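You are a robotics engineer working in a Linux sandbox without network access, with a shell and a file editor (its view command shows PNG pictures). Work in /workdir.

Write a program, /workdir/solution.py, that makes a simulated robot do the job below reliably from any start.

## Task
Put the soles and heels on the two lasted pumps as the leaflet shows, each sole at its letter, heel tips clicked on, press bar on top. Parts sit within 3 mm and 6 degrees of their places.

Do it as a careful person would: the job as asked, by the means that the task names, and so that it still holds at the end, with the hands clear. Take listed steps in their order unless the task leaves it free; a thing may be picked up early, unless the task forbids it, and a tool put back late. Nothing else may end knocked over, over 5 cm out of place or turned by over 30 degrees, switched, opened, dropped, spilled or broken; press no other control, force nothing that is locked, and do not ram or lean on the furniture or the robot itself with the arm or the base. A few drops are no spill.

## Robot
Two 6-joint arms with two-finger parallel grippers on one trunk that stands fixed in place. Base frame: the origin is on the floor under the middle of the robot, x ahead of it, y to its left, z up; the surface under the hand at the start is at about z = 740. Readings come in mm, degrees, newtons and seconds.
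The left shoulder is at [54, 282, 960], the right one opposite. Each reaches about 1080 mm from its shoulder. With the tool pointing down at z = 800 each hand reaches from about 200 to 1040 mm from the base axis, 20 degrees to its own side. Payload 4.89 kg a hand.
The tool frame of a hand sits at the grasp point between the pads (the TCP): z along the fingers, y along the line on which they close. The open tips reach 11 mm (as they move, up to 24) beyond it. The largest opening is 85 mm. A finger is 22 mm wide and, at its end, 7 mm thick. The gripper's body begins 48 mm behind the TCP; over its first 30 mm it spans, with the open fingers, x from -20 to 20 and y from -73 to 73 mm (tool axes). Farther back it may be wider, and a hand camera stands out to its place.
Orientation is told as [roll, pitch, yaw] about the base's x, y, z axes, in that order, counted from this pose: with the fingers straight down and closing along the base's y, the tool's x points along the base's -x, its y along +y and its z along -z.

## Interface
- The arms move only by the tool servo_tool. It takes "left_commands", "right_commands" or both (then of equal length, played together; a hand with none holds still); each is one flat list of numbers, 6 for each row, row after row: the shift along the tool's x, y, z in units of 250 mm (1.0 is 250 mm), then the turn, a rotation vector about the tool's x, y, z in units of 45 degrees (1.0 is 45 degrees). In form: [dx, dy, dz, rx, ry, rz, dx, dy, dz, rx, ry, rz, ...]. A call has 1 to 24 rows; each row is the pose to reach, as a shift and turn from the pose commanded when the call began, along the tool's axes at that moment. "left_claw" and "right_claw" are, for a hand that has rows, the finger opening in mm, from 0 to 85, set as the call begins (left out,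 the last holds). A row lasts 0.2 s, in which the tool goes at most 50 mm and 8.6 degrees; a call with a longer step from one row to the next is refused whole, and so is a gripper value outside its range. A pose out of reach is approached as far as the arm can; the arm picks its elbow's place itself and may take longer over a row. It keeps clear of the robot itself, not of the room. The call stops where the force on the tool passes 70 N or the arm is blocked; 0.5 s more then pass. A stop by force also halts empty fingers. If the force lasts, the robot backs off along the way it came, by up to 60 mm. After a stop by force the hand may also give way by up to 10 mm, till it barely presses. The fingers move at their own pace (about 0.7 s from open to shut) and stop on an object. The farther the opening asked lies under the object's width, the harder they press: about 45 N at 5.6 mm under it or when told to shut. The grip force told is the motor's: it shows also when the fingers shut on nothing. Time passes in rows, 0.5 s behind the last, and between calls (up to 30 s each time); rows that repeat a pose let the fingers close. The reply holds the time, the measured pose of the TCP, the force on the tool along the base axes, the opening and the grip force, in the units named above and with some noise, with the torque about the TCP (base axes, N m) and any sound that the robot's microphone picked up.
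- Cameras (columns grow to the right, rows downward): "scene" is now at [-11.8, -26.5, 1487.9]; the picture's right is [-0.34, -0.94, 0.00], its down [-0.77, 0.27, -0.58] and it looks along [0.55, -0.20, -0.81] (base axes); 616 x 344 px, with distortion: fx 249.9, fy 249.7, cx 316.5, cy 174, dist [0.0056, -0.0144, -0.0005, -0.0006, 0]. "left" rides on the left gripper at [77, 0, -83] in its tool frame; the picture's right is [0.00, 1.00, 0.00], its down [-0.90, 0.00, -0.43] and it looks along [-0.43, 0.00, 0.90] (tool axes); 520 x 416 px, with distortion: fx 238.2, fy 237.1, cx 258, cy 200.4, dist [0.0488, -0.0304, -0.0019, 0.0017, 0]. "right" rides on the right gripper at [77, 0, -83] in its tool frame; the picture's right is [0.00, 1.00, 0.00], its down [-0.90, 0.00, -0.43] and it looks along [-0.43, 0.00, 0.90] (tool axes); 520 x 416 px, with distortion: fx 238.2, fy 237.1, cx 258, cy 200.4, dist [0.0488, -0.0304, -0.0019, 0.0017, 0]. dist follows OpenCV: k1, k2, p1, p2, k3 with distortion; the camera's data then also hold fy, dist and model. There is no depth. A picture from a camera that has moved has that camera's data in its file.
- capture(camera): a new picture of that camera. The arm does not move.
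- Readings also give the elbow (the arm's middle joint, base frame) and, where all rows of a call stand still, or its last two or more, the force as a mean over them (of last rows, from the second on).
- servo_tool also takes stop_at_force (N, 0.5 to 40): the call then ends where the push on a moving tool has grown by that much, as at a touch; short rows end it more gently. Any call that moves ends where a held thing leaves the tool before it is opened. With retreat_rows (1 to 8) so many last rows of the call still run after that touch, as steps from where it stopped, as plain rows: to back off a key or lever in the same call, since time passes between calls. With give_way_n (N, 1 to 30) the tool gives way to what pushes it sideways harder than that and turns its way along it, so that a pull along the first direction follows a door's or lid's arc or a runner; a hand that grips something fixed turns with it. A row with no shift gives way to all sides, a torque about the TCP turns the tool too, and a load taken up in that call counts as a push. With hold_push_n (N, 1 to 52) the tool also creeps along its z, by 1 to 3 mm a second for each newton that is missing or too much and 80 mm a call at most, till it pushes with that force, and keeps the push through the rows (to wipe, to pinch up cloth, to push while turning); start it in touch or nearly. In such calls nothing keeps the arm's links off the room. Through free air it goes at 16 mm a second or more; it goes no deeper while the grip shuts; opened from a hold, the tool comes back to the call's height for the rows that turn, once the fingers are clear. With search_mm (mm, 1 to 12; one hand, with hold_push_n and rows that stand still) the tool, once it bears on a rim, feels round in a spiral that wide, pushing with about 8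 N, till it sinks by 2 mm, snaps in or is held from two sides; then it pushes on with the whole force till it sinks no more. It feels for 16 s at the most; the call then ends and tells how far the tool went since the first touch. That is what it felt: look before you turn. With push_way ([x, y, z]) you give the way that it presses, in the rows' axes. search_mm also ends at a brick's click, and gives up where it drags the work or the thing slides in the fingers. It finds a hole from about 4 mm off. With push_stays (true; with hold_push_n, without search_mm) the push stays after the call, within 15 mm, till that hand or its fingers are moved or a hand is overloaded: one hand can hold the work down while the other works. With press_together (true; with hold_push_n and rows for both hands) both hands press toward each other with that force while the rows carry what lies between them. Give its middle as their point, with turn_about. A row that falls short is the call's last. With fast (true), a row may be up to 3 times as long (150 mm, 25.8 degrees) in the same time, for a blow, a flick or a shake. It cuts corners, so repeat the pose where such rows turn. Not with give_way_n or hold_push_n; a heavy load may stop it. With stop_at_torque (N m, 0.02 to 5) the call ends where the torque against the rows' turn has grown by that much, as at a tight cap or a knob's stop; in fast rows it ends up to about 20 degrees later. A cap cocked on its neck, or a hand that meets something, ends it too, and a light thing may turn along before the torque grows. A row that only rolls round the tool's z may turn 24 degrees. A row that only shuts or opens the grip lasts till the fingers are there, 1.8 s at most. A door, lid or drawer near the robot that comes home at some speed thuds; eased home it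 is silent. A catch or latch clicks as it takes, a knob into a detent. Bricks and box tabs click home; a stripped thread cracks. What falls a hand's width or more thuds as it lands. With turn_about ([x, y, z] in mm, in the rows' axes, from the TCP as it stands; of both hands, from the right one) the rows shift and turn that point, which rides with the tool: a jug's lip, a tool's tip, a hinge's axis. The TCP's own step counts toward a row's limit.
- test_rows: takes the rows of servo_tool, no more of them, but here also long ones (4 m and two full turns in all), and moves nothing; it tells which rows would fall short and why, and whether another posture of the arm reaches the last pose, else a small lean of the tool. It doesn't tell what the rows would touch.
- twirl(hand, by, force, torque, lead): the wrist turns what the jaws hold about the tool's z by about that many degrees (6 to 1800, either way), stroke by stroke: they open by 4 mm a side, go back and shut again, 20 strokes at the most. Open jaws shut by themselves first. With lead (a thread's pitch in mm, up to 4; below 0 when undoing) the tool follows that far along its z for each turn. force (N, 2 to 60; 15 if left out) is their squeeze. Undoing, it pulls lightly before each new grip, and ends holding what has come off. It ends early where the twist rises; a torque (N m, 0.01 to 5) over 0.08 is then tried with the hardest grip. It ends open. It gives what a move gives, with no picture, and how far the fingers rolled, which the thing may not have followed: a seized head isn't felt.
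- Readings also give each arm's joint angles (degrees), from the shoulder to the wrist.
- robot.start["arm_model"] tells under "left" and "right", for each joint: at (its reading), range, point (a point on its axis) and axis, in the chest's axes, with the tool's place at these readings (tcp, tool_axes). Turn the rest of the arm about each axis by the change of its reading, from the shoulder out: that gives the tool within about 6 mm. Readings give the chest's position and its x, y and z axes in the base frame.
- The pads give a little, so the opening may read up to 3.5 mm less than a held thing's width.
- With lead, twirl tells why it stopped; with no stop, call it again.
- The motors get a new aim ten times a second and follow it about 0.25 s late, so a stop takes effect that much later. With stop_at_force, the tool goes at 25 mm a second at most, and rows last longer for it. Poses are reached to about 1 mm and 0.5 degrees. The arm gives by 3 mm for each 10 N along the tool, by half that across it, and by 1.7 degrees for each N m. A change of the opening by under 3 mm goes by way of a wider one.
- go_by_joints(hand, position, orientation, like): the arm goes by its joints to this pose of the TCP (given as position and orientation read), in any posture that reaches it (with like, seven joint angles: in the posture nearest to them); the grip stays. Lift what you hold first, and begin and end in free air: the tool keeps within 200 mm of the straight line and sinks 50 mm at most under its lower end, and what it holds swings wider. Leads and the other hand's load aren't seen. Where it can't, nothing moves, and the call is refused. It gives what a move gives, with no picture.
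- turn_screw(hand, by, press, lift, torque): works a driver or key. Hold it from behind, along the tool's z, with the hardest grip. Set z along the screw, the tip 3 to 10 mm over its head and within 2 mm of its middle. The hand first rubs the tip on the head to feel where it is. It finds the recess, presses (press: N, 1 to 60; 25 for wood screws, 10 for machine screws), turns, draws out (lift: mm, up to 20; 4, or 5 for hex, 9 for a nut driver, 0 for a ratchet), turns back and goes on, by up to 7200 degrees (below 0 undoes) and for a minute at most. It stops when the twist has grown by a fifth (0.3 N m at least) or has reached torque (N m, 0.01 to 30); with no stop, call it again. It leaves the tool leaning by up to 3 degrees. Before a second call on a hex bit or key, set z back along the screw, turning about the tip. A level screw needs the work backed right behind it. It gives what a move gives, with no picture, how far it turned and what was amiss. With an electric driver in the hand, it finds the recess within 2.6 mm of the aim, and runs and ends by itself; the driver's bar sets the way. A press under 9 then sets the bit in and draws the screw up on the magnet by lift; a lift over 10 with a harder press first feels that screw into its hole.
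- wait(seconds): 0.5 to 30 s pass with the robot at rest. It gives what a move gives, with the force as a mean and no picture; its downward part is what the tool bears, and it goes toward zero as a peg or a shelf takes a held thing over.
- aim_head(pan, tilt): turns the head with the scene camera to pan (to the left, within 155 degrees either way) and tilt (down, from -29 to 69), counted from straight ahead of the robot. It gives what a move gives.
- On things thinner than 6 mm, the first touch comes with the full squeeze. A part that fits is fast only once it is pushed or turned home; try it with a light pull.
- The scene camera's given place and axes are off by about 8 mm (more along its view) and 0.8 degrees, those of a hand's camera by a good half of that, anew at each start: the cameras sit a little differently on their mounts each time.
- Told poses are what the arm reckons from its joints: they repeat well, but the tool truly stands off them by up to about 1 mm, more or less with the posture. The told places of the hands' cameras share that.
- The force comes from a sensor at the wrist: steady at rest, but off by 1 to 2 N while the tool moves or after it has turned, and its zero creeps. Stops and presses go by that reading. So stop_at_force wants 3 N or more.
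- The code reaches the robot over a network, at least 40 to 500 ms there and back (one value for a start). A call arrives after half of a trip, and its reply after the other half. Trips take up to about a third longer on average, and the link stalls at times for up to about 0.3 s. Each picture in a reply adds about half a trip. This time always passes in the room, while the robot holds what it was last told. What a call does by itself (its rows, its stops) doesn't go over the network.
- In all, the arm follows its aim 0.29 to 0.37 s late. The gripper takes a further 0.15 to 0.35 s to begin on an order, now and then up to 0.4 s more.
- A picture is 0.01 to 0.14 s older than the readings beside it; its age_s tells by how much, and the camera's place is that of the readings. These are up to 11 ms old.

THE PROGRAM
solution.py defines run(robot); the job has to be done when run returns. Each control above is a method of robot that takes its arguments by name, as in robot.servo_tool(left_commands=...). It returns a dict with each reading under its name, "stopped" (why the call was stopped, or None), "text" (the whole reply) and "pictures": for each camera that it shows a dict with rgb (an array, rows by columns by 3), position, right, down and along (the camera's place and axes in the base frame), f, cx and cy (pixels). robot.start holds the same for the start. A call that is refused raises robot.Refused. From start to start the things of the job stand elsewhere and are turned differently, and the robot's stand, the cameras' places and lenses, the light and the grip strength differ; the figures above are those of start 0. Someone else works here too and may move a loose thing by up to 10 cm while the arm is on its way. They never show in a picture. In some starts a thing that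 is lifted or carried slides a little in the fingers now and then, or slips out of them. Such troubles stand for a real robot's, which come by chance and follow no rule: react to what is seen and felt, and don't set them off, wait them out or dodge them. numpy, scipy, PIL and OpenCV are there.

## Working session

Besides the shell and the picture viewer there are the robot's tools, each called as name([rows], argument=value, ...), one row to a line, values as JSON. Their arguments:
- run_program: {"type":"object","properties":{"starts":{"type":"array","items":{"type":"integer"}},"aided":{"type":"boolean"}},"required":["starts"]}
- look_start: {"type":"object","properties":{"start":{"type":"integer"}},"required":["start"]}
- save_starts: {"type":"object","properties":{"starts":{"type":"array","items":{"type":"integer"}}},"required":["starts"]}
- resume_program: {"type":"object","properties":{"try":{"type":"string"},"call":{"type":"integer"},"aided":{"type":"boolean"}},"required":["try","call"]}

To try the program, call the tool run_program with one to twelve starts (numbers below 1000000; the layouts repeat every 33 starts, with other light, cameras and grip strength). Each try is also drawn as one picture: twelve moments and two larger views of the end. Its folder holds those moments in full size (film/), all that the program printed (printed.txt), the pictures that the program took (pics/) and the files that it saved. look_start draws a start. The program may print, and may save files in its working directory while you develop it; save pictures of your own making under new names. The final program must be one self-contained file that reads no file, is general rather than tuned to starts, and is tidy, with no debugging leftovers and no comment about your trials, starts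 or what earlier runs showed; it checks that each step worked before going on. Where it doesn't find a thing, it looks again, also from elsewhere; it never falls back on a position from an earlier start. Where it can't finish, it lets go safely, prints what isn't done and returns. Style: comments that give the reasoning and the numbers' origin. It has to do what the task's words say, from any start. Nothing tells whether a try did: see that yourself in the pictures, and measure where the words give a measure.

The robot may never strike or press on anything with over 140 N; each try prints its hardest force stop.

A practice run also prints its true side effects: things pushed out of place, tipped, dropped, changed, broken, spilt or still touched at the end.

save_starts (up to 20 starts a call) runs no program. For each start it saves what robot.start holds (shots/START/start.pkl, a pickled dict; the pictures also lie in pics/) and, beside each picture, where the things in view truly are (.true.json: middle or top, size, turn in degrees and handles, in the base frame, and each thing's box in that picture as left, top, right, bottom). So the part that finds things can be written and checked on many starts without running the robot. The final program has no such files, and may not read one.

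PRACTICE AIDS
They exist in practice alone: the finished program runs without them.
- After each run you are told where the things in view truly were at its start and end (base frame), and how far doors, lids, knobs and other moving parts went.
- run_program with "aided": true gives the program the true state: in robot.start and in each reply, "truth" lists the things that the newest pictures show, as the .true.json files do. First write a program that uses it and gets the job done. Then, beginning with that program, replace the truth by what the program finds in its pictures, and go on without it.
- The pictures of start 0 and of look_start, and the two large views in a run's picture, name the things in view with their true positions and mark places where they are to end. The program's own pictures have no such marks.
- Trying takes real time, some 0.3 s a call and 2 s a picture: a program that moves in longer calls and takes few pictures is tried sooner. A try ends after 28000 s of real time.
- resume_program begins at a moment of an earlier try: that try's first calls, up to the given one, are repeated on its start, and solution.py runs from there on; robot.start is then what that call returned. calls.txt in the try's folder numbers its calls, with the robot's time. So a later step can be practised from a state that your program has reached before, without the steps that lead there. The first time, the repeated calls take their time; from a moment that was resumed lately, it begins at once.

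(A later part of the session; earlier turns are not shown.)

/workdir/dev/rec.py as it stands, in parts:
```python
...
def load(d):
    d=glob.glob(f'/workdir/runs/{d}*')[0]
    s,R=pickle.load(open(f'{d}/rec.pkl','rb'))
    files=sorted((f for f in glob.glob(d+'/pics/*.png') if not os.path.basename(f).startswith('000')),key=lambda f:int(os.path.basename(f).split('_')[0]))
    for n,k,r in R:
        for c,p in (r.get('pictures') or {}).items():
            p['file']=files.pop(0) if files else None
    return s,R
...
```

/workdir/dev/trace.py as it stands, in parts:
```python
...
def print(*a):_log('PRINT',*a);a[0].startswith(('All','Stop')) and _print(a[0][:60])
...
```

```bash
cd /workdir && ls src && sed -n '428,500p;930,1228p' solution.py
```

```text
a_base.py
b_shapes.py
c_work.py
d_vision.py
e_scan.py
f_arm.py
g_world.py
h_look.py
i_grip.py
j_handle.py
k_job.py
        leaflet = join_distances(front, np.abs(y) - 225)
        return np.minimum(np.minimum(y + 480.5, 412.5 - x), leaflet)


# ------------------------------------------------------------------------------------------------
# The gripper's shape, in the tool frame
# ------------------------------------------------------------------------------------------------

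def finger_reach(opening):
    """How far the tips stand beyond the TCP: they swing on 57.5 mm links (checked by touch)."""
    return np.sqrt(57.5 ** 2 - (opening / 2 - 5.5) ** 2) - 32.8


def gripper_blocks(opening):
    """Pads, finger backs, links and palm: each a half width in x and a convex outline in (y, z)."""
    y, z = opening / 2, finger_reach(opening)
    elbow = np.array([63 + 0.11 * opening, -64 - 0.33 * opening])
    half = [(11, [(y, z), (y + 7.5, z), (y + 7.5, z - 38), (y, z - 38)]),
            (9, [(y + 7, z - 7), (y + 13.5, z - 7), (y + 14, z - 38), (y + 7, z - 38)]),
            (15, [(y + 2, z - 37), (y + 32, z - 45), elbow, elbow - [22, 8]]),
            (19.5, [(y + 1, z - 39), (y + 14, z - 39), (20, -82), (6, -82)]),
            (19.5, [(0, -48), (16, -48), (43, -85), (0, -100)])]
    return [(x, np.array(outline, float) * [side, 1]) for x, outline in half for side in (1, -1)]


def block_points(half_width, outline, spacing):
    rim = np.vstack([np.linspace(a, b, int(np.ceil(np.linalg.norm(b - a) / spacing)), endpoint=False)
                     for a, b in zip(outline, np.roll(outline, -1, 0))])
    across = np.linspace(-half_width, half_width, int(np.ceil(2 * half_width / spacing)) + 1)
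    return np.c_[np.repeat(across, len(rim)), np.tile(rim, (len(across), 1))]


@functools.lru_cache(64)
def finger_points(opening):
    return np.vstack([block_points(*block, 7.6) for block in gripper_blocks(opening)[:4]])


@functools.lru_cache(64)
def body_points(opening):
    """Links, palm, the camera, and the box on the gripper's back."""
    camera = block_points(19, rectangle(-21, 21, -113, -83), 21) + [82, 0, 0]
    box = block_points(13, rectangle(-17, 17, -123, -85), 26) + [-44, 0, 0]
    return np.vstack([block_points(*block, 15) for block in gripper_blocks(opening)[4:6]]
                     + [block_points(*block, 20) for block in gripper_blocks(opening)[6:]] + [camera, box])


# ------------------------------------------------------------------------------------------------
# Pictures, and fitting a shape's edges to them
# ------------------------------------------------------------------------------------------------

# A hand camera's nominal right, down and along axes and place, in the tool frame.
MOUNT = shift(76.75, 0, -83) @ turn([0, -25.5, 0]) @ turn([0, 0, 90])
# The middle of what it sees beside the fingers, and the turns of the tool that aim this downward.
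GAZE = unit([-0.25, 0, 1])
VIEWS = np.array([turn([slant * np.cos(bearing), slant * np.sin(bearing), 0]) @ turn([180, 0, 0])
                  @ turn([0, 0, roll]) @ turn(swing(GAZE, UP))
                  for slant in range(0, 51, 10) for bearing in np.radians(range(0, 360 if slant else 1, 30))
                  for roll in range(0, 360, 30)])
# Brightness and two colour differences. Shadows change mostly the first, so colour counts for more.
OPPONENT = np.float32([[0.3, 0.55, 0.15], [1, -1, 0], [0.45, 0.45, -0.9]])
# Colours as measured against the bench's green, which takes out light and colour cast:
# log(red / green), log(blue / green), their scatter, and the range of log(brightness).
COLOURS = {"green": (0, 0, 0.05, 0.06, -2, 1), "steel": (0.19, 0.13, 0.06, 0.06, -0.45, 2),
           "black": (0.22, 0.12, 0.06, 0.07, -2, -0.6), "cork": (0.52, -0.35, 0.04, 0.05, -0.7, 0.4),
           "leather": (0.44, -0.25, 0.05, 0.05, -0.5, 2), "board": (0.4, -0.23, 0.08, 0.08, -0.9, 2),
           "maroon": (1.1, 0.37, 0.3, 0.15, -2.5, -0.3), "brass": (0.39, -0.62, 0.07, 0.17, -0.9, 2),
           "pine": (0.29, -0.08, 0.06, 0.07, -0.6, 2), "yellow": (0.42, -0.6, 0.08, 0.22, -0.7, 2)}
# Edge samples of a shape, where a picture shows them, and how much each of them tells.
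Edges = collections.namedtuple("Edges", "points pixels normal outward trust clear")


def sample(image, pixels):
    return cv2.remap(image, np.float32(pixels), None, cv2.INTER_LINEAR)
ROLL_LIMIT = 168.0  # the last joint ends at 175


class Hand:
    """One arm: what it was told, what it reads, and where its links stand for a pose of the tool."""

    def __init__(self, robot, name, events):
        self.robot, self.name, self.events = robot, name, events
        self.side = 1 if name == "left" else -1
        self.base = np.add(robot.start["chest position"], robot.start["arm_model"][name]["point"][0])
        self.mount_error = np.eye(4)
        self.offset = np.zeros(3)  # makes this arm's reckoning agree with the other's
        self.greens = []  # the bench's colour in each of this camera's pictures
        self.grip = None  # while it holds something
        self.shunned = []  # places of the wrist that the arm failed to reach
        self.read(robot.start)
        self.claw = 85.0

    def read(self, reply):
        self.reply = reply
        self.pose = shift(np.add(reply[self.name + "_position"], self.offset))
        self.pose[:3, :3] = (Rotation.from_euler("xyz", reply[self.name + "_orientation"], degrees=True).as_matrix()
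                             @ DOWN[:3, :3])
        self.opening = float(reply[self.name + "_grip_width"])
        self.force = np.array(reply[self.name + "_wrist_force"], float)
        self.events += [str(reply[key]) for key in ("heard", "stopped") if reply.get(key)]

    def correct(self, offset):
        self.offset = self.offset + offset
        self.pose = shift(offset) @ self.pose

    def look(self):
        return Picture(self.robot.capture(camera=self.name)["pictures"][self.name], self)

    def play(self, poses, **options):
        """Run through the poses, a row each. Gives the reason if that was stopped."""
        for first in range(0, max(len(poses) - 1, 1), 23):  # each further call begins with the last one's end
            if first and max(gap(self.pose, poses[first])) > 12:
                return "it fell short"
            rows = [inverse(self.pose) @ pose for pose in poses[first:first + 24]]
            numbers = np.concatenate([np.r_[row[:3, 3] / 250, rotation_vector(row) / 45] for row in rows])
            try:
                self.read(self.robot.servo_tool(**{self.name + "_commands": numbers.tolist()}, **options))
            except self.robot.Refused as refusal:
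                return str(refusal)
            if self.reply["stopped"]:
                return self.reply["stopped"]
        return None

    def set_claw(self, opening):
        self.claw = float(np.clip(opening, 0, 85))
        self.play([self.pose], **{self.name + "_claw": self.claw})

    def feel(self, goal, force, stride=1.5, way=-UP):
        """Go slowly along a line to the goal, till something pushes back. Says whether that happened."""
        left = max((goal - self.pose)[:3, 3] @ unit(way), 0)
        rests = np.linspace(left, 0, int(left / stride) + 2)[1:]
        return bool(self.play([shift(-rest * unit(way)) @ goal for rest in rests], stop_at_force=force))

    def push(self, force, **options):
        self.play([self.pose] * 4, hold_push_n=force, push_way=(-UP @ self.pose[:3, :3]).tolist(), **options)

    def rise(self, height, step=15.0):
        self.play(self.line(shift(height * UP) @ self.pose, step))

    def line(self, goal, step=40.0, twist=8.0):
        """Rows along the straight way to the goal."""
        distance, degrees = gap(self.pose, goal)
        count = int(max(1, np.ceil(distance / step), np.ceil(degrees / twist)))
        way = inverse(self.pose) @ goal
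        return [self.pose @ shift(way[:3, 3] * k / count) @ turn(rotation_vector(way) * k / count)
                for k in range(1, count + 1)]

    def wrist_axes(self, position, pointing):
        """The wrist's centre, the normal of the arm's plane, and the last but one joint's axis."""
        wrist = position - WRIST_TO_TCP * pointing - self.base
        out = np.maximum(np.hypot(wrist[..., 0], wrist[..., 1]), WRIST_SIDE + 1)
        bearing = np.arctan2(wrist[..., 1], wrist[..., 0]) + self.side * np.arcsin(WRIST_SIDE / out)
        normal = np.stack([-np.sin(bearing), np.cos(bearing), 0 * bearing], -1)
        return wrist, normal, unit(np.cross(pointing, normal))

    def posture(self, poses):
        """For poses of the tool: balls that hold the links, the last joint's angle, and the leeway left."""
        position, pointing = poses[..., :3, 3], poses[..., :3, 2]
        wrist, normal, axis = self.wrist_axes(position, pointing)
        knuckle = wrist - WRIST_LINK * axis
        end = knuckle + self.side * 127 * normal  # of the forearm
        ahead = np.cross(normal, UP)
        out = np.sum(end * ahead, -1)
        span = np.hypot(out, end[..., 2])
        raised = np.arctan2(end[..., 2], out) + np.arccos(np.clip(
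            (UPPER_ARM ** 2 + span ** 2 - FOREARM ** 2) / (2 * UPPER_ARM * span), -1, 1))
        elbow = UPPER_ARM * (np.cos(raised)[..., None] * ahead + np.sin(raised)[..., None] * UP)
        roll = np.degrees(np.arctan2(np.sum(poses[..., :3, 1] * axis, -1), -np.sum(poses[..., :3, 0] * axis, -1)))
        # Neither stretched nor folded up, and away from the wrist's singular posture.
        leeway = np.min([805 - span, span - 215, out - 130, 2 * (ROLL_LIMIT - np.abs(roll)),
                         200 * (0.9 - np.abs(np.sum(pointing * normal, -1)))], 0)
        balls = np.stack([elbow, (elbow + end) / 2, end, knuckle, wrist, wrist + 60 * pointing,
                          wrist + 115 * pointing], -2) + self.base
        return balls, roll, leeway

    BALL_RADII = np.array([70, 45, 60, 60, 60, 44, 46.0])

    def with_roll(self, position, pointing, roll):
        """The tool pose that has this angle of the last joint."""
        pointing = unit(pointing)
        axis = self.wrist_axes(np.asarray(position, float), pointing)[2]
        pose = shift(position)
        pose[:3, :3] = np.c_[-axis, np.cross(axis, pointing), pointing]
        return pose @ turn([0, 0, roll])

    def sweep(self, start, goal, step=45.0):
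        """Rows from one pose to another, turning the way round that the last joint allows."""
        rolls = self.posture(np.array([start, goal]))[1]
        count = int(max(1, gap(start, goal)[0] / step + 1, abs(rolls[1] - rolls[0]) / 10))
        while True:
            poses = [self.with_roll(start[:3, 3] * (1 - t) + goal[:3, 3] * t, start[:3, 2] * (1 - t) + goal[:3, 2] * t,
                                    rolls[0] * (1 - t) + rolls[1] * t) for t in np.linspace(0, 1, count + 1)]
            widest = max(gap(a, b)[1] for a, b in zip(poses, poses[1:]))
            if widest < 8.3:
                return poses[1:]
            count = int(count * widest / 8.2) + 1


# ------------------------------------------------------------------------------------------------
# The workplace: what stands where, and how the hands get about in it
# ------------------------------------------------------------------------------------------------

class Setback(Exception):
    """A step did not work out; the caller looks again and tries anew."""


class Workplace:
    def __init__(self, robot):
        self.robot = robot
        self.events = []        # sounds and reasons for stops since the fingers last closed on a part
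        self.hands = [Hand(robot, name, self.events) for name in ("right", "left")]
        self.right = self.hands[0]  # the jig stands to its side: only this hand reaches all of it
        self.jig, self.jig_pose = Jig(), None
        self.things = []
        self.phantoms = []      # sightings that a closer look did not bear out
        self.doubted = []       # poses of parts that the last look before gripping did not bear out
        self.failed_grips = []
        self.random = np.random.default_rng(0)

    def other(self, hand):
        return self.hands[hand is self.right]

    def noticed(self, *words):
        return any(word in event for word in words for event in self.events)

    def distance(self, points, without=None, reach=30):
        """Distance of points from everything known; exact up to `reach`."""
        shape, points = points.shape[:-1], points.reshape(-1, 3)
        local = apply(inverse(self.jig_pose), points)
        out = np.minimum(self.jig.room_distance(local), points[:, 2] - BENCH)
        low = np.flatnonzero(local[:, 2] < POST_TOP + 10 + reach)
        if len(low):
            points, local = points[low], local[low]
            near = (np.abs(local[:, 0] - 95) < 125 + reach) & (np.abs(local[:, 1]) < 120 + reach)
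            out[low[near]] = np.minimum(out[low[near]], self.jig.distance(local[near]))
            first, last = points.min(0) - reach, points.max(0) + reach
            for thing in self.things:
                if thing is not without and np.all(thing.low < last) and np.all(thing.high > first):
                    near = thing.encloses(points, reach)
                    if near.any():
                        out[low[near]] = np.minimum(out[low[near]], thing.distance(points[near], reach))
        return out.reshape(shape)

    def link_room(self, hand, poses):
        """How much room the links have, beyond 10 mm for the roughness of their model."""
        balls, _, leeway = hand.posture(poses)
        other = self.other(hand)
        parked = self.rest_pose(other)
        others = np.vstack([other.posture(parked)[0], apply(parked, [0, 0, -60]), other.base])
        apart = np.linalg.norm(balls[..., None, :] - others, axis=-1) - np.r_[other.BALL_RADII + 50, 160, 200]
        trunk = np.hypot(balls[..., 0], balls[..., 1]) - 35
        room = (np.min([self.distance(balls, reach=90), apart.min(-1), trunk], 0) - hand.BALL_RADII - 10).min(-1)
        return np.where(leeway > 0, room, np.minimum(room, leeway))

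    def arm_room(self, hand, poses):
        """The same for choosing where to go, which also leaves out what the arm has failed to reach."""
        room = self.link_room(hand, poses)
        for wrist in hand.shunned:
            room[np.linalg.norm(poses[:, :3, 3] - WRIST_TO_TCP * poses[:, :3, 2] - wrist, axis=1) < 60] = -1
        return room

    def room(self, poses, points, without=None):
        """For each pose of the tool, how much room these points of it have."""
        return self.distance(apply_each(poses, points), without).min(1)

    def clearance(self, hand, poses, openings=()):
        poses = np.reshape(poses, (-1, 4, 4))
        points = [part for opening in (hand.opening, *openings)
                  for part in (finger_points(opening)[::2], body_points(opening))]
        if hand.grip:
            points.append(apply(inverse(hand.grip.tool), hand.grip.kind.skin))
        return np.minimum(self.link_room(hand, poses), self.room(poses, np.vstack(points)))

    def stations(self, hand, pose):
        """Poses by which to leave or near this one: over it, nearer to the robot, or back along the tool."""
        place, pointing = pose[:3, 3], pose[:3, 2]
        roll = np.clip(hand.posture(pose)[1], 1 - ROLL_LIMIT, ROLL_LIMIT - 1)
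        middle = np.array([450.0, self.jig_pose[1, 3] / 2 + hand.side * 170, 1080.0])
        stations = [(np.r_[place[:2], max(place[2], height)] * (1 - pull) + middle * pull, pull) for height, pull in
                    ((0, 0), (880, 0), (970, 0), (880, 0.25), (1020, 0.1), (900, 0.6), (0, 1))]
        stations += [(place - 150 * pointing, 0), (place + [-130, 0, 40], 0)]
        return [hand.with_roll(position, pointing * (1 - pull) - UP * pull, roll) for position, pull in stations]

    def route(self, hand, goal):
        """Rows to the goal that keep 15 mm from everything; less only near an end that has less itself."""
        ends = np.array([hand.pose, goal])
        at_ends, (outward, inward) = self.clearance(hand, ends), (self.stations(hand, end) for end in ends)
        best = -8, None
        for i, j in sorted(itertools.product(range(len(outward)), repeat=2), key=sum):
            stations = [hand.pose, outward[i], inward[j], goal]
            legs = [leg for leg in zip(stations, stations[1:]) if max(gap(*leg)) > 0.01]
            poses = np.array([goal] + [pose for leg in legs for pose in hand.sweep(*leg, step=16)])
            away = np.linalg.norm(poses[:, None, :3, 3] - ends[:, :3, 3], axis=-1)
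            wanted, room = np.minimum((at_ends - 2 + 0.1 * away).min(1), 15), self.clearance(hand, poses)
            if (room - wanted).min() > best[0] and np.all(room > np.minimum(wanted - 3, 1)):
                best = (room - wanted).min(), legs
            if best[0] >= 0:
                break
        if best[1] is None:
            raise Setback("no clear way for the %s hand" % hand.name)
        return [pose for leg in best[1] for pose in hand.sweep(*leg)]

    def move(self, hand, goal, claw=None):
        """Go to the goal. The fingers travel at the narrower of their old and new openings."""
        if claw is not None and claw < hand.claw:
            hand.set_claw(claw)
        stopped = hand.play(self.route(hand, goal) + [goal])
        if not stopped and 3 < max(gap(hand.pose, goal)) < 12:  # a long way magnifies the error of the tool's angles
            stopped = hand.play(hand.line(goal) + [goal])
        if stopped or max(gap(hand.pose, goal)) > 5:
            if not stopped or "left the tool" not in stopped:
                hand.shunned.append(apply(goal, -WRIST_TO_TCP * UP))
            raise Setback("the %s hand did not get there: %s" % (hand.name, stopped or "it fell short"))
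        if claw is not None and claw > hand.claw:
            hand.set_claw(claw)

    def rest_pose(self, hand):
        """Out of the other hand's way and, on the right, with the wrist well off the wall."""
        y = 600 if hand.side > 0 else max(-520, self.jig_pose[1, 3] - 220)
        return shift(380, y, 1120) @ DOWN

    def use(self, hand):
        other = self.other(hand)
        if gap(other.pose, self.rest_pose(other))[0] > 40:
            self.move(other, self.rest_pose(other))

    def viewpoint(self, hand, points, distance, used=(), slant=20, roll=None, margin=15):
        """The best pose of the tool for seeing the points, and what speaks against it.

        The view should be no more than `slant` off the vertical, and 35 degrees from those in `used`:
        across a long thing, since its edges look the same from anywhere along them.
        """
        target = points.mean(0)
        _, sizes, axes = np.linalg.svd(points - target, full_matrices=False)
        crosswise = np.eye(3) - np.outer(axes[0], axes[0]) * (1 - sizes[1] / sizes[0])
        stretch = np.repeat([1.0, 1.25, 1.6, 2.1], len(VIEWS))
        poses = np.tile(VIEWS, (4, 1, 1))
        back = -poses[:, :3, :3] @ GAZE
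        eyes = target + back * stretch[:, None] * distance
        poses[:, :3, 3] = eyes - poses[:, :3, :3] @ MOUNT[:3, 3]
        fit_for_use = self.arm_room(hand, poses) > margin
        poses, back, eyes, stretch = (a[fit_for_use] for a in (poses, back, eyes, stretch))
        points = thinned(points, 10)
        seen = np.einsum("npi,nij->npj", points - eyes[:, None], poses[:, :3, :3] @ MOUNT[:3, :3])
        across, down = np.abs(seen[..., 0]) / seen[..., 2], seen[..., 1] / seen[..., 2]
        shown = (across < 0.95) & (down > -0.75) & (down < np.where(across < 0.25, 0.6, 0.2))  # past the fingers
        rays = points[:, None] + unit(eyes[:, None] - points)[:, :, None] * np.arange(30, 180, 18)[:, None]
        rays = apply(inverse(self.jig_pose), rays)
        shown &= np.minimum(self.jig.distance(rays), self.jig.room_distance(rays)).min(-1) > 0
        cost = (np.maximum(np.degrees(np.arccos(np.clip(back[:, 2], -1, 1))) - slant, 0) + 50 * (stretch - 1)
                + 100 * (1 - shown.mean(1)))
        rolls = hand.posture(poses)[1]
        cost += 0.05 * np.abs(rolls - hand.posture(hand.pose)[1]) if roll is None else 0.5 * np.abs(rolls - roll)
        for picture in used:
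            apart = np.degrees(np.linalg.norm((back - unit(picture.pose[:3, 3] - target)) @ crosswise, axis=1))
            cost += 1.5 * np.maximum(35 - apart, 0)
        for i in np.argsort(cost)[:150]:
            if self.clearance(hand, poses[i], (0, 42, 85))[0] > margin:
                return poses[i], cost[i]
        return None, np.inf

    def view(self, hand, points, distance, **wishes):
        pose = self.viewpoint(hand, points, distance, **wishes)[0]
        if pose is None:
            raise Setback("the %s hand can't get a view" % hand.name)
        self.use(hand)
        self.move(hand, pose, 85)
        return hand.look()


# ------------------------------------------------------------------------------------------------
# Looking for the jig and the parts
# ------------------------------------------------------------------------------------------------
```

```bash
cd /workdir && cat > dev/drops.py <<'E'
"""Per pick: kind, bite, outcome, slide seen."""
import re,glob,sys,collections,numpy as np
H={'steel shank':2,'cork filler':3,'grip pad':5,'heel trim':4,'heel lift':12,'heel block':16,'heel tip':8,'press bar':10,'left outsole':3,'right outsole':3}
picks=[]
for f in sorted(sum((glob.glob(f'runs/{r}_*/log.txt') for r in sys.argv[1:]),[])):
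    cur=None;kind=None
    for l in open(f):
        m=re.match(r'\d+  close . (\w+ \w+) ',l)
        if m:kind=m[1];cur=None
        m=re.match(r'(\d+)  pick (.) c\S+ tip\((\S+) (\S+) (\S+)\) z\((\S+) (\S+) (\S+)\).* w(\d+)/\d+ drop (\S+)',l)
        if m:
            cur=dict(run=f[5:-8],call=int(m[1]),kind=kind,tipz=float(m[5]),zz=float(m[8]),w=int(m[9]),drop=m[10],out='ok',dz=0,hand=m[2],at=None,fr=None);picks.append(cur);continue
        if cur is None:continue
        m=re.match(r'\d+   sight \S+ \((\S+) (\S+) (\S+)\)',l)
        if m:cur['dz']+=float(m[3])
        if 'PRINT' in l:
            cur['out']='drop' if ('slipped' in l or 'left the tool' in l) else 'noclose' if 'did not close' in l else 'unseen' if 'made out' in l else 'other';cur['at']=int(l.split()[0])-cur['call'];cur=None
        elif ' inspect' in l or 'STEP' in l:cur=None
slippy={p['run'] for p in picks if p['out']=='drop' or p['dz']<-1.8}
print(len({p['run'] for p in picks}),'runs',len(slippy),'slippy')
for k in H:
    a=[p for p in picks if p['kind']==k];b=[p for p in a if p['run'] in slippy]
    print(k,len(a),dict(collections.Counter(p['out'] for p in a)),'slides',sorted(round(p['dz'],1) for p in b if p['dz']<-1.8))
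    if k in('cork filler','grip pad','heel trim'):print('    ',collections.Counter((round(H[k]-p['tipz'],1),p['w'],p['drop']) for p in a).most_common(5))
for p in picks:
    if p['out']=='drop':print(p['run'],p['call'],p['kind'],p['hand'],'bite %.1f'%(H[p['kind']]-p['tipz']),'z',p['zz'],'w',p['w'],p['drop'],'+%d'%p['at'],'dz %.1f'%p['dz'])
E
python3 dev/drops.py 021 022 023 025 026
```

```text
58 runs 22 slippy
steel shank 151 {'ok': 142, 'noclose': 5, 'drop': 1, 'other': 3} slides [-7.4]
cork filler 133 {'ok': 117, 'noclose': 14, 'drop': 2} slides []
     [((3.3, 46, '3.0'), 116), ((1.4, 46, '3.0'), 4), ((2.4, 46, '3.0'), 3), ((5.7, 46, 'None'), 2), ((2.6, 40, 'None'), 2)]
grip pad 116 {'ok': 110, 'other': 2, 'drop': 4} slides []
     [((4.4, 46, '2.0'), 62), ((4.4, 46, '3.0'), 15), ((2.5, 46, '2.0'), 11), ((4.4, 46, '1.0'), 11), ((2.5, 46, '1.0'), 3)]
heel trim 116 {'ok': 109, 'drop': 6, 'other': 1} slides []
     [((4.4, 45, '1.0'), 28), ((4.4, 45, '0.0'), 17), ((2.5, 50, '1.0'), 15), ((4.4, 45, '2.0'), 14), ((2.5, 50, '0.0'), 10)]
heel lift 118 {'ok': 111, 'drop': 5, 'other': 2} slides [-2.6, -2.3]
heel block 118 {'ok': 110, 'other': 2, 'drop': 3, 'noclose': 2, 'unseen': 1} slides [-5.6, -3.8, -3.5, -2.4, -2.0, -1.9]
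heel tip 108 {'ok': 108} slides [-2.8, -2.1]
press bar 60 {'ok': 54, 'drop': 5, 'unseen': 1} slides [-5.6, -4.3, -3.3]
left outsole 66 {'ok': 60, 'unseen': 2, 'noclose': 2, 'drop': 2} slides [-3.5]
right outsole 66 {'drop': 6, 'ok': 57, 'unseen': 1, 'noclose': 2} slides []
021_start117 317 right outsole r bite -6.5 z -0.97 w 44 0.0 +7 dz 0.0
021_start124 697 press bar r bite 8.5 z -1.0 w 24 0.0 +7 dz 0.0
021_start124 717 press bar r bite 8.5 z -1.0 w 24 0.0 +7 dz 0.0
021_start124 737 press bar r bite 4.7 z -0.94 w 24 0.0 +7 dz 0.0
021_start130 745 heel lift r bite 10.5 z -1.0 w 45 0.0 +7 dz 0.0
022_start142 322 right outsole r bite 0.0 z -0.95 w 45 2.0 +7 dz 0.0
022_start142 528 heel block r bite 10.7 z -0.94 w 51 0.0 +8 dz 0.0
022_start142 613 heel trim r bite 2.5 z -0.98 w 50 0.0 +7 dz 0.0
022_start143 326 grip pad r bite 4.4 z -1.0 w 46 2.0 +7 dz 0.0
022_start143 473 heel trim r bite 4.4 z -1.0 w 45 0.0 +8 dz 0.0
022_start149 306 grip pad r bite 4.4 z -1.0 w 46 3.0 +8 dz 0.0
022_start149 327 grip pad r bite 3.5 z -1.0 w 40 2.0 +7 dz 0.0
022_start155 301 left outsole r bite -1.5 z -0.99 w 45 0.0 +8 dz 0.0
023_start172 655 press bar r bite 8.5 z -1.0 w 24 0.0 +7 dz 0.0
023_start173 384 heel block r bite 14.5 z -1.0 w 51 0.0 +7 dz 0.0
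023_start181 211 left outsole r bite -36.7 z -0.91 w 73 None +8 dz 0.0
023_start185 374 right outsole r bite -6.5 z -0.91 w 43 2.0 +7 dz 0.0
023_start185 619 heel lift r bite 10.5 z -1.0 w 45 0.0 +7 dz 0.0
023_start186 113 steel shank r bite 1.0 z 0.41 w 2 None +7 dz 0.0
023_start186 513 heel trim r bite 0.6 z -0.94 w 50 1.0 +7 dz 0.0
023_start186 533 heel trim r bite 2.5 z -0.98 w 50 1.0 +9 dz 0.0
025_start204 175 cork filler r bite 3.3 z -1.0 w 46 3.0 +8 dz 0.0
025_start204 333 grip pad r bite 4.4 z -1.0 w 46 2.0 +8 dz 0.0
025_start207 312 right outsole r bite 0.0 z -0.95 w 45 2.0 +7 dz 0.0
025_start221 504 right outsole r bite -0.5 z -0.99 w 45 None +8 dz 0.0
025_start221 794 heel lift r bite 8.6 z -0.98 w 45 0.0 +8 dz 0.0
026_start208 522 heel lift l bite 10.5 z -1.0 w 45 0.0 +9 dz 0.0
026_start222 284 cork filler r bite 3.3 z -1.0 w 46 3.0 +8 dz 0.0
026_start222 682 heel trim r bite 2.5 z -0.98 w 45 2.0 +7 dz 0.0
026_start225 237 right outsole r bite 0.0 z -0.95 w 45 2.0 +7 dz 0.0
026_start225 359 heel block r bite 14.5 z -1.0 w 51 0.0 +8 dz 0.0
026_start225 438 heel trim r bite 4.4 z -1.0 w 45 1.0 +8 dz 0.0
026_start225 639 press bar r bite 8.5 z -1.0 w 24 0.0 +8 dz 0.0
026_start228 542 heel lift l bite 10.5 z -1.0 w 45 0.0 +7 dz 0.0
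```

```bash
cd /workdir && python3 - <<'E'
import json,glob
seen={}
for f in glob.glob('shots/*/pics/*.true.json')[:12]+glob.glob('shots/*/*.true.json')[:12]:
    d=json.load(open(f));d=d if isinstance(d,list) else d.get('things',d)
    for t in d:seen.setdefault(t['name'],t)
for k in('cork filler','grip pad','heel trim','heel lift','heel block','heel tip'):print(seen.get(k))
E
cat dev/ds.py; sed -n '503,692p' solution.py
```

```text
{'name': 'cork filler', 'centre': [697.0, 59.0, 755.0], 'size': [41.0, 46.0, 3.0], 'yaw': -88.0, 'tilt': 0, 'foot_top_z': [754.0, 757.0], 'box': [246, 139, 258, 150]}
{'name': 'grip pad', 'centre': [775.0, 61.0, 756.0], 'size': [41.0, 46.0, 5.0], 'yaw': -88.0, 'tilt': 0, 'foot_top_z': [754.0, 759.0], 'box': [243, 123, 255, 134]}
{'name': 'heel trim', 'centre': [602.0, 135.0, 756.0], 'size': [46.0, 50.0, 4.0], 'yaw': -88.0, 'tilt': 0, 'foot_top_z': [754.0, 758.0], 'box': [223, 162, 237, 176]}
{'name': 'heel lift', 'centre': [766.0, 227.0, 746.0], 'size': [45.0, 49.0, 12.0], 'yaw': -134.0, 'tilt': 0, 'foot_top_z': [740.0, 752.0], 'box': [194, 132, 212, 146]}
{'name': 'heel block', 'centre': [353.0, 154.0, 748.0], 'size': [51.0, 55.0, 16.0], 'yaw': -148.0, 'tilt': 0, 'foot_top_z': [740.0, 756.0], 'box': [217, 230, 241, 254]}
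{'name': 'heel tip', 'centre': [770.0, 139.0, 758.0], 'size': [42.0, 47.0, 8.0], 'yaw': -88.0, 'tilt': 0, 'foot_top_z': [754.0, 762.0], 'box': [220, 126, 233, 138]}
"""Run(d): pictures and logged looks of a recorded run, with the current sources"""
import sys,re,os,pickle,glob;sys.path.insert(0,'/workdir/dev')
import rec,sol
from viz import *
np.set_printoptions(precision=2,suppress=True,linewidth=170)
K={k.name:k for k in STOCK};_J=Jig();sol.Jig=lambda:_J
class Run:
    def __init__(s,d):
        s.d=d;s.start,s.R=rec.load(d);s.W=W=Cobbler(s);s.log=open(f'/workdir/runs/{d}/log.txt').read().split('\n')
        s.H={h.name:h for h in W.hands};fn=f'/workdir/runs/{d}/cal.pkl'
        n=int(next(l for l in s.log if ' jig ' in l).split()[0])
        if not os.path.exists(fn):
            W.jig_pose=spot_jig(Picture(s.start['pictures']['scene']),W.jig,shift(600,0,835),560,8)[0]
            for h in W.hands:
                pose,_=calibrate(h,[s.pic(i) for i in s.captures(0,n) if s.R[i][1]['camera']==h.name],W.jig,W.jig_pose)
                if h is W.right:W.jig_pose=pose
                h.correct(apply(W.jig_pose,W.jig.centre)-apply(pose,W.jig.centre))
            for i in s.captures(n,n+28):s.pic(i)
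            pickle.dump((W.jig_pose,[(h.mount_error,h.offset,h.greens) for h in W.hands]),open(fn,'wb'))
        W.jig_pose,C=pickle.load(open(fn,'rb'))
        for h,c in zip(W.hands,C):h.mount_error,h.offset,h.greens=c
    def captures(s,a,b):return [i for i in range(a,min(b,len(s.R))) if s.R[i][0]=='capture']
    def pic(s,i):
        h=s.H[s.R[i][1]['camera']];j=i
        while s.R[j][0]!='servo_tool':j-=1
        h.read(s.R[j][2]);p=dict(s.R[i][2]['pictures'][h.name]);p['rgb']=cv2.imread(p['file'])[...,::-1].copy()
        return Picture(p,h)
    def truth(s,i,name):return [t for t in s.R[i][2].get('truth') or [] if t['name']==name]
    def looks(s):
        """(call, 'close'|'inspect', kind, step, capture indices, line)"""
        steps={x.name:x for x in leaflet()};prev=0
        for l in s.log:
            w=l.split()
            if len(w)<2 or not w[0].isdigit():continue
            n=int(w[0])
            if w[1]=='STEP':st=steps[' '.join(w[2:-1])]
            if w[1]=='inspect':yield n,'inspect',st.kind,st,s.captures(prev,n),l
            if w[1]=='close' and w[3]!='None':yield n,'close',K[w[3]+' '+w[4]],st,s.captures(prev,n),l
            prev=n
def runs(*prefixes):
    for p in prefixes:
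        for d in sorted(glob.glob(f'/workdir/runs/{p}*/log.txt')):yield Run(d.split('/')[-2])
def nums(l):return [[float(x) for x in g.split()] for g in re.findall(r'\(([-\d. ]+)\)',l)]
class Picture:
    def __init__(self, data, hand=None):
        self.rgb, self.hand = data["rgb"], hand
        self.lens = (data["f"], data.get("fy", data["f"]), data["cx"], data["cy"], *data.get("dist", [0] * 5)[:4])
        self.told = shift(data["position"])
        left, _, right = np.linalg.svd(np.array([data["right"], data["down"], data["along"]], float).T)
        self.told[:3, :3] = left @ right
        self.free = np.ones(self.rgb.shape[:2], np.uint8)
        if hand:
            # The camera's axes are told more finely than the tool's, but its place has an offset
            # of its own, so that is taken from the tool's reading.
            self.tool = self.told @ inverse(MOUNT)
            self.tool[:3, 3] = hand.pose[:3, 3]
            self.told = shift(-hand.offset) @ self.tool @ MOUNT
            self.opening = hand.opening
            self.mask_gripper()
            some = self.rgb[::4, ::4].reshape(-1, 3) + 2.0
            bench = (some[:, 1] > np.maximum(1.06 * some[:, 0], 1.02 * some[:, 2])) & (np.abs(some[:, 1] - 145) < 95)
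            if bench.mean() > 0.05:
                hand.greens.append(np.median(some[bench], 0))
        self.opponent = self.rgb.astype(np.float32) @ OPPONENT.T

    @property
    def pose(self):
        return shift(self.hand.offset) @ self.told @ self.hand.mount_error if self.hand else self.told

    def project(self, points, pose=None):
        pose = self.pose if pose is None else pose
        c = (points - pose[:3, 3]) @ pose[:3, :3]
        depth = np.maximum(c[..., 2], 1.0)
        x, y = c[..., 0] / depth, c[..., 1] / depth
        fx, fy, cx, cy, k1, k2, p1, p2 = self.lens
        r2 = x * x + y * y
        fade = np.minimum(1, 2.2 / (r2 + 1e-9))  # the lens model folds back beyond the corners
        radial = 1 + r2 * fade * (k1 + k2 * r2 * fade)
        return np.stack([cx + fx * (x * radial + fade * (2 * p1 * x * y + p2 * (r2 + 2 * x * x))),
                         cy + fy * (y * radial + fade * (2 * p2 * x * y + p1 * (r2 + 2 * y * y)))], -1)

    def blot(self, mask, points, margin=2):
        """Clear the picture of the points' convex hull, as far as it is before the camera, from a mask."""
        depth = (points - self.pose[:3, 3]) @ self.pose[:3, 2] - 10
        front, back = depth > 0, depth <= 0
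        if not front.any():
            return
        share = (depth[front, None] / (depth[front, None] - depth[back]))[..., None]
        cuts = points[front, None] * (1 - share) + points[back] * share
        hull = cv2.convexHull(np.int32(self.project(np.vstack([points[front], *cuts])) + 0.5))
        cv2.fillConvexPoly(mask, hull, 0)
        cv2.polylines(mask, [hull], True, 0, 2 * margin + 1)

    def mask_gripper(self):
        self.free[:] = 0
        self.free[5:-5, 5:-5] = 1
        tool = shift(self.hand.offset) @ self.told @ inverse(MOUNT)
        for block in gripper_blocks(self.opening):
            self.blot(self.free, apply(tool, block_points(*block, 40)), 4)

    def past_shoes(self, jig, jig_pose):
        """The mask of where the bench can be seen past the gripper, the shoes and the leaflet."""
        mask = self.free.copy()
        for shoe in jig.shoes:
            x = shoe.outline[:, 0]
            for low, high in ((-30, 42), (42, 90), (90, 220)):
                part = shoe.outline[(x >= low) & (x <= high)]
                under = np.maximum(shoe.bottom(part[:, 0]), shoe.top(part[:, 0]) - 45)
                self.blot(mask, apply(jig_pose, np.vstack([np.c_[part, shoe.top(part[:, 0])], np.c_[part, under]])))
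        self.blot(mask, apply(jig_pose, [(x, y, z) for x, z in ((250, 22), (250, 40), (410, 22), (410, 325))
                                         for y in (-222, 222)]))
        return mask

    def likeness(self, colour):
        """How much each pixel is of that colour, from 0 to 1."""
        if colour == "line":
            blue = np.log(cv2.GaussianBlur(np.float32(self.rgb[..., 2]), (0, 0), 0.8) + 10)
            ridge = cv2.morphologyEx(blue, cv2.MORPH_TOPHAT, cv2.getStructuringElement(cv2.MORPH_ELLIPSE, (7, 7)))
            return cv2.dilate(ridge ** 3 / (ridge ** 3 + 0.1 ** 3), np.ones((3, 3)))
        redness, blueness, red_scatter, blue_scatter, darkest, lightest = COLOURS[colour]
        bench = np.float32(np.median(self.hand.greens, 0))
        red, green, blue = np.moveaxis(np.log((cv2.GaussianBlur(self.rgb, (0, 0), 0.6) + np.float32(2)) / bench), 2, 0)
        # In glare red and green run into their limit; blue is the last to do so.
        limit = np.log(252 / bench)
        due_green = np.minimum(blue - blueness, limit[1])
        due_red = np.minimum(blue - blueness + redness, limit[0])
        off = (((red - green - due_red + due_green) / red_scatter) ** 2 + ((green - due_green) / blue_scatter) ** 2
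               + ((green - np.clip(green, darkest, lightest)) / 0.1) ** 2)
        return 1 / (1 + (off / 3) ** 2)

    def shows(self, pixels, mask=None):
        mask = self.free if mask is None else mask
        i = np.clip(pixels + 0.5, 0, np.array(mask.shape[::-1]) - 1).astype(int)
        return mask[i[..., 1], i[..., 0]] > 0

    def find_edges(self, edges, pose, reach, mask=None):
        """Look up to `reach` pixels to each side of the edge samples that ought to show."""
        camera = self.pose
        points = apply(pose, edges[:, 0])
        pixels = self.project(points, camera)
        along, outward, wall = (self.project(apply(pose, edges[:, 0] + edges[:, k]), camera) - pixels
                                for k in (1, 3, 4))
        along = unit(along)
        normal = along[:, ::-1] * [-1, 1]
        outward, wall = np.sign(np.sum(outward * normal, 1)), np.abs(np.sum(wall * normal, 1))
        eye = unit(camera[:3, 3] - points) @ pose[:3, :3]
        face, side = np.sum(eye * edges[:, 2], 1), np.sum(eye * edges[:, 3], 1)
        inner = np.sum(edges[:, 2] * edges[:, 4], 1) > 0
        seen = np.where(inner, (face > 0.2) & (side > 0), (face > 0.2) | (side > 0.1)) & self.shows(pixels, mask)
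        # A side wall under 3.5 pixels high blurs into one edge, somewhere between its two rims.
        # The crease atop a higher one is faint, and must not be mistaken for the outline below it.
        merged = (side > 0) & (wall < 3.5)
        crease = (face > 0) & (side > 0) & ~merged
        seen &= ~crease | (wall > 1.6 * reach)
        trust = np.where(merged, 0.5 / (1 + wall ** 2), np.where(crease, 0.6, 1.0))
        points, pixels, along, normal, outward, trust = (
            a[seen] for a in (edges[:, 0], pixels, along, normal, outward * ~crease, trust))
        if not len(points):
            return Edges(points, pixels, normal, outward, trust, trust)
        steps = np.arange(-reach - 3, reach + 3.1, 0.5)
        line = pixels[:, None] + steps[:, None] * normal[:, None]
        profile = sum(cv2.remap(self.opponent, np.float32(line + k * along[:, None]), None, cv2.INTER_CUBIC,
                                borderMode=cv2.BORDER_REPLICATE) for k in (-0.8, 0.8))
        slope = np.linalg.norm(ndimage.gaussian_filter1d(profile, 1.4, axis=1, order=1), axis=2)[:, 5:-5]
        before, here, after = slope[:, :-2], slope[:, 1:-1], slope[:, 2:]
        steps = steps[6:-6]
        merit = ((here > before) & (here >= after) & self.shows(line[:, 6:-6], mask)) * here / (here + 12)
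        merit = merit * np.exp(-1.1 * (steps / reach) ** 2)
        best = np.arange(len(points)), merit.argmax(1)
        before, here, after = before[best], here[best], after[best]
        offset = steps[best[1]] + np.clip(0.25 * (before - after) / np.minimum(before - 2 * here + after, -1e-6), -1, 1)
        clear = (merit[best] > 0) * here ** 2 / (here ** 2 + 3.5 ** 2)  # grain is about 1.5 levels a pixel
        return Edges(points, pixels + offset[:, None] * normal, normal, outward, trust, clear)

    def misfit(self, found, pose, camera=None):
        """By how many pixels the edge samples, in this pose, miss the edges found."""
        return np.sum((self.project(apply(pose, found.points), camera) - found.pixels) * found.normal, 1)


def nudged(pose, step, centre):
    """The pose shifted along and turned about its own axes, the turn about a point of its own."""
    return pose @ shift(step[:3]) @ turn(step[3:6], centre)


def solve(errors, guess, spread, weight, scale):
    """One robust Gauss-Newton step; the unknowns are expected within `spread` of zero."""
    error = errors(guess)
    slopes = np.array([(errors(guess + 1e-3 * e) - error) / 1e-3 for e in np.eye(len(guess))]).T
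    step = np.zeros(len(guess))
    for round_ in range(5):
        width = scale * (2 if round_ == 0 else 1)
        w = weight / (1 + ((error + slopes @ step) / width) ** 2) ** 2
        step = -np.linalg.solve(slopes.T @ (slopes * w[:, None]) + np.diag(spread ** -2.0),
                                slopes.T @ (w * error) + guess * spread ** -2.0)
    return guess + step, error + slopes @ step


def fit(kind, pose, pictures, reaches=(4, 2.5, 1.5, 1.5), spread=(10,) * 6, masks=None, pivot=None, start=(0,) * 6):
    """Refine a pose. Also gives the share of the edges in view that lie on an edge of the pictures.

    Blur makes light things look larger and dark ones smaller. So that this isn't taken for their
    distance, the outline may grow or shrink: that is the seventh unknown, in pixels.
    """
    step, share, pivot = np.r_[start, 0.0], 0.0, kind.centre if pivot is None else pivot
    cameras = [picture.pose for picture in pictures]
    for reach in reaches:
        now = nudged(pose, step, pivot)
        found = [picture.find_edges(kind.edges, now, reach, mask)
                 for picture, mask in zip(pictures, masks or [None] * len(pictures))]
        joined = Edges(*map(np.concatenate, zip(*found)))

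        def errors(x):
            moved = nudged(pose, x, pivot)
            return x[6] * joined.outward + np.concatenate(
                [picture.misfit(edges, moved, camera) for picture, edges, camera in zip(pictures, found, cameras)])

        if joined.trust.sum() < 10:
            return pose, 0.0
        step, error = solve(errors, step, np.r_[spread, 0.7], joined.trust * joined.clear, reach / 2.5)
        share = float(np.sum(joined.trust * joined.clear * (np.abs(error) < 0.8)) / joined.trust.sum())
    return nudged(pose, step, pivot), share


def support(edges, pose, pictures, masks=None):
    """The share of the edges in view that lie on an edge of the pictures."""
    on_edge = in_view = 0.0
    for picture, mask in zip(pictures, masks or [None] * len(pictures)):
        found = picture.find_edges(edges, pose, 1.5, mask)
        on_edge += np.sum(found.trust * found.clear * (np.abs(picture.misfit(found, pose)) < 0.8))
        in_view += found.trust.sum()
    return on_edge / max(in_view, 1)
```

```bash
cd /workdir && sed -n '1230,1345p' solution.py
```

```text
class Lookout(Workplace):
    def find_jig(self):
        """Find the jig roughly with the head's camera, then exactly, and the cameras' mounts with it."""
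        picture = self.robot.start["pictures"]["scene"]
        for pan in (-20, 0, -40, 25, None):
            pose, score = spot_jig(Picture(picture), self.jig, shift(600, 0, BENCH + SEAT), 560, 8)
            if score > 0.45:
                self.jig_pose = pose
                break
            if pan is None:
                raise Setback("the jig is not to be seen")
            for hand in self.hands:  # an arm may be in the way
                hand.play(hand.sweep(hand.pose, shift(380, hand.side * 380, 1130) @ DOWN))
            self.robot.aim_head(pan=pan, tilt=50)
            picture = self.robot.capture(camera="scene")["pictures"]["scene"]
        for hand in self.hands:
            pictures, first = [], hand is self.right
            # The jig has to show in different parts of the picture and with the wrist turned,
            # or a shifted or turned camera can't be told from a shifted or turned jig.
            for x, y, roll in ((-110, 0, -100), (0, 130, 0), (0, -130, 0), (-110, 0, 80), (0, 0, 160), (0, 0, 0)):
                with contextlib.suppress(Setback):
                    pictures.append(self.view(hand, apply(self.jig_pose, self.jig.pale + [x, y, 0]), 200,
                                              roll=roll, slant=10, margin=40 if first else 15))
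            pose, share = calibrate(hand, pictures, self.jig, self.jig_pose)
            if share < 0.5:
                raise Setback("the %s camera doesn't show the jig" % hand.name)
            if first:
                self.jig_pose = pose
            hand.correct(apply(self.jig_pose, self.jig.centre) - apply(pose, self.jig.centre))

    def loose(self, kind):
        return [thing for thing in self.things if thing.kind is kind and not thing.fitted]

    def nearer_hand(self, points, distance):
        return min(self.hands, key=lambda hand: self.viewpoint(hand, points, distance, slant=0)[1]
                   + 0.02 * np.linalg.norm(points.mean(0) - hand.base) + 3 * hand.side)

    def take_stock(self, scans, least=0.35):
        """Enter the scans' best sightings, as many as there are parts and no two in one place."""
        found = [thing for kind in STOCK for thing in self.loose(kind) if thing.merit < SURE]
        self.things = [thing for thing in self.things if thing not in found]
        wanted = [kind for kind in STOCK if sum(thing.kind is kind for thing in self.things) < STOCK[kind]]
        for new in (thing for scan in scans for kind in wanted for thing in scan.candidates(kind)):
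            new.merit *= 0.7 ** sum(old.kind is new.kind and new.overlaps(old) for old in self.phantoms)
            if new.merit > least:
                found.append(new)
        for new in sorted(found, key=lambda thing: -thing.merit):
            if (sum(thing.kind is new.kind for thing in self.things) < STOCK[new.kind]
                    and not any(new.overlaps(thing) for thing in self.things if thing.kind in STOCK)):
                self.things.append(new)

    def survey(self):
        """Look over the whole bench, each time from somewhat different places."""
        patch = np.array([[x, y, -SEAT] for x in (-130, 0, 130) for y in (-200, 0, 200)])
        scatter = 50 if self.things else 0
        pictures = []
        for hand in self.hands[::-1]:
            for x, y in ((-170, 120), (40, 120), (250, 150), (250, 350), (40, 350), (-170, 350)):
                aim = np.r_[[x, hand.side * y] + self.random.uniform(-scatter, scatter, 2), 0]
                with contextlib.suppress(Setback):
                    pictures.append(self.view(hand, apply(self.jig_pose, patch + aim), 330 - scatter, slant=10))
        scan = Scan(self, pictures, self.jig_pose[:2, 3] - [390, 490], self.jig_pose[:2, 3] + [420, 640],
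                    [*STOCK, *BOARDS.values()])
        self.things = [thing for thing in self.things if thing.fitted] + [Thing(PLATE, self.jig_pose)]
        for side, board in BOARDS.items():
            # Only the faint rests tell a board's ends apart, but it always points the way the shoes do.
            self.things += [Thing(board, thing.pose @ turn([0, 0, 180 * (thing.pose[0, 0] < 0)]), thing.merit)
                            for thing in scan.candidates(board, 2)
                            if side * (thing.centre - self.jig_pose[:3, 3])[1] > 0][:1]
        self.take_stock([scan])
        self.things += scan.clutter(self.things)

    def views_of(self, points, distance, count=3):
        hand, pictures = self.nearer_hand(points, distance), []
        for _ in range(count):
            pictures.append(self.view(hand, points, distance, used=pictures))
        return pictures

    def look_around(self, point):
        """Look anew at all that lies near a point: as far as a thing may have been moved, and more."""
        pictures = self.views_of(np.c_[circle(*point[:2], 130, 8), np.full(8, BENCH)], 290)
        scans = []
        if PLATE.body.across(apply(inverse(self.jig_pose), point)) < 40:  # it may lie on the shoes
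            higher = self.views_of(apply(self.jig_pose, self.jig.maroon + 30 * UP), 270)
            middle = apply(self.jig_pose, self.jig.centre)
            scans = [Scan(self, higher, middle - 220, middle + 220, STOCK, BENCH + SEAT + height)
                     for height in (-24, -3, 18, 39)]
            pictures += higher
        self.things = [thing for thing in self.things if thing.kind not in STOCK or thing.fitted
                       or np.linalg.norm((thing.centre - point)[:2]) > 140]
        self.take_stock([Scan(self, pictures, point - 250, point + 250, STOCK)] + scans, 0.5)

    @staticmethod
    def on_shoes(thing):
        return thing.centre[2] > BENCH + 60  # the boards' highest rests are 50 mm

    def look_closely(self, hand, thing, views=2):
        """The part as close views show it, or None where it isn't there."""
        kind, pictures = thing.kind, []
        floor = thing.low[2] - 3 if self.on_shoes(thing) else BENCH
        while True:
            pictures.append(self.view(hand, apply(thing.pose, kind.rim[:, 0]), 150 + 0.6 * kind.radius, used=pictures))
            if len(pictures) < views:
                continue
            scan = Scan(self, pictures, thing.centre - kind.radius - 40, thing.centre + kind.radius + 40, [kind], floor)
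            expected = scan.verify(thing.guise, thing.pose, 1 if thing.fitted else 10)
            found = [new for new in scan.candidates(kind, 2) + [expected]
                     if not any(new.overlaps(old) for old in self.things if old.kind is kind and old is not thing)]
            favour = 0.1 if thing.fitted else 0.03  # a recess's outline rivals that of its part
            best = max(found, key=lambda new: new.merit + favour * (new is expected), default=None)
            if best and best.merit > (SURE if len(pictures) == views else 0.57):
                reversed_ = kind is BAR and best.pose[:3, 0] @ thing.pose[:3, 0] < 0  # its ends are alike
                return Thing(kind, best.pose @ turn([0, 0, 180]), best.merit) if reversed_ else best
            if len(pictures) > views:
                return None
```

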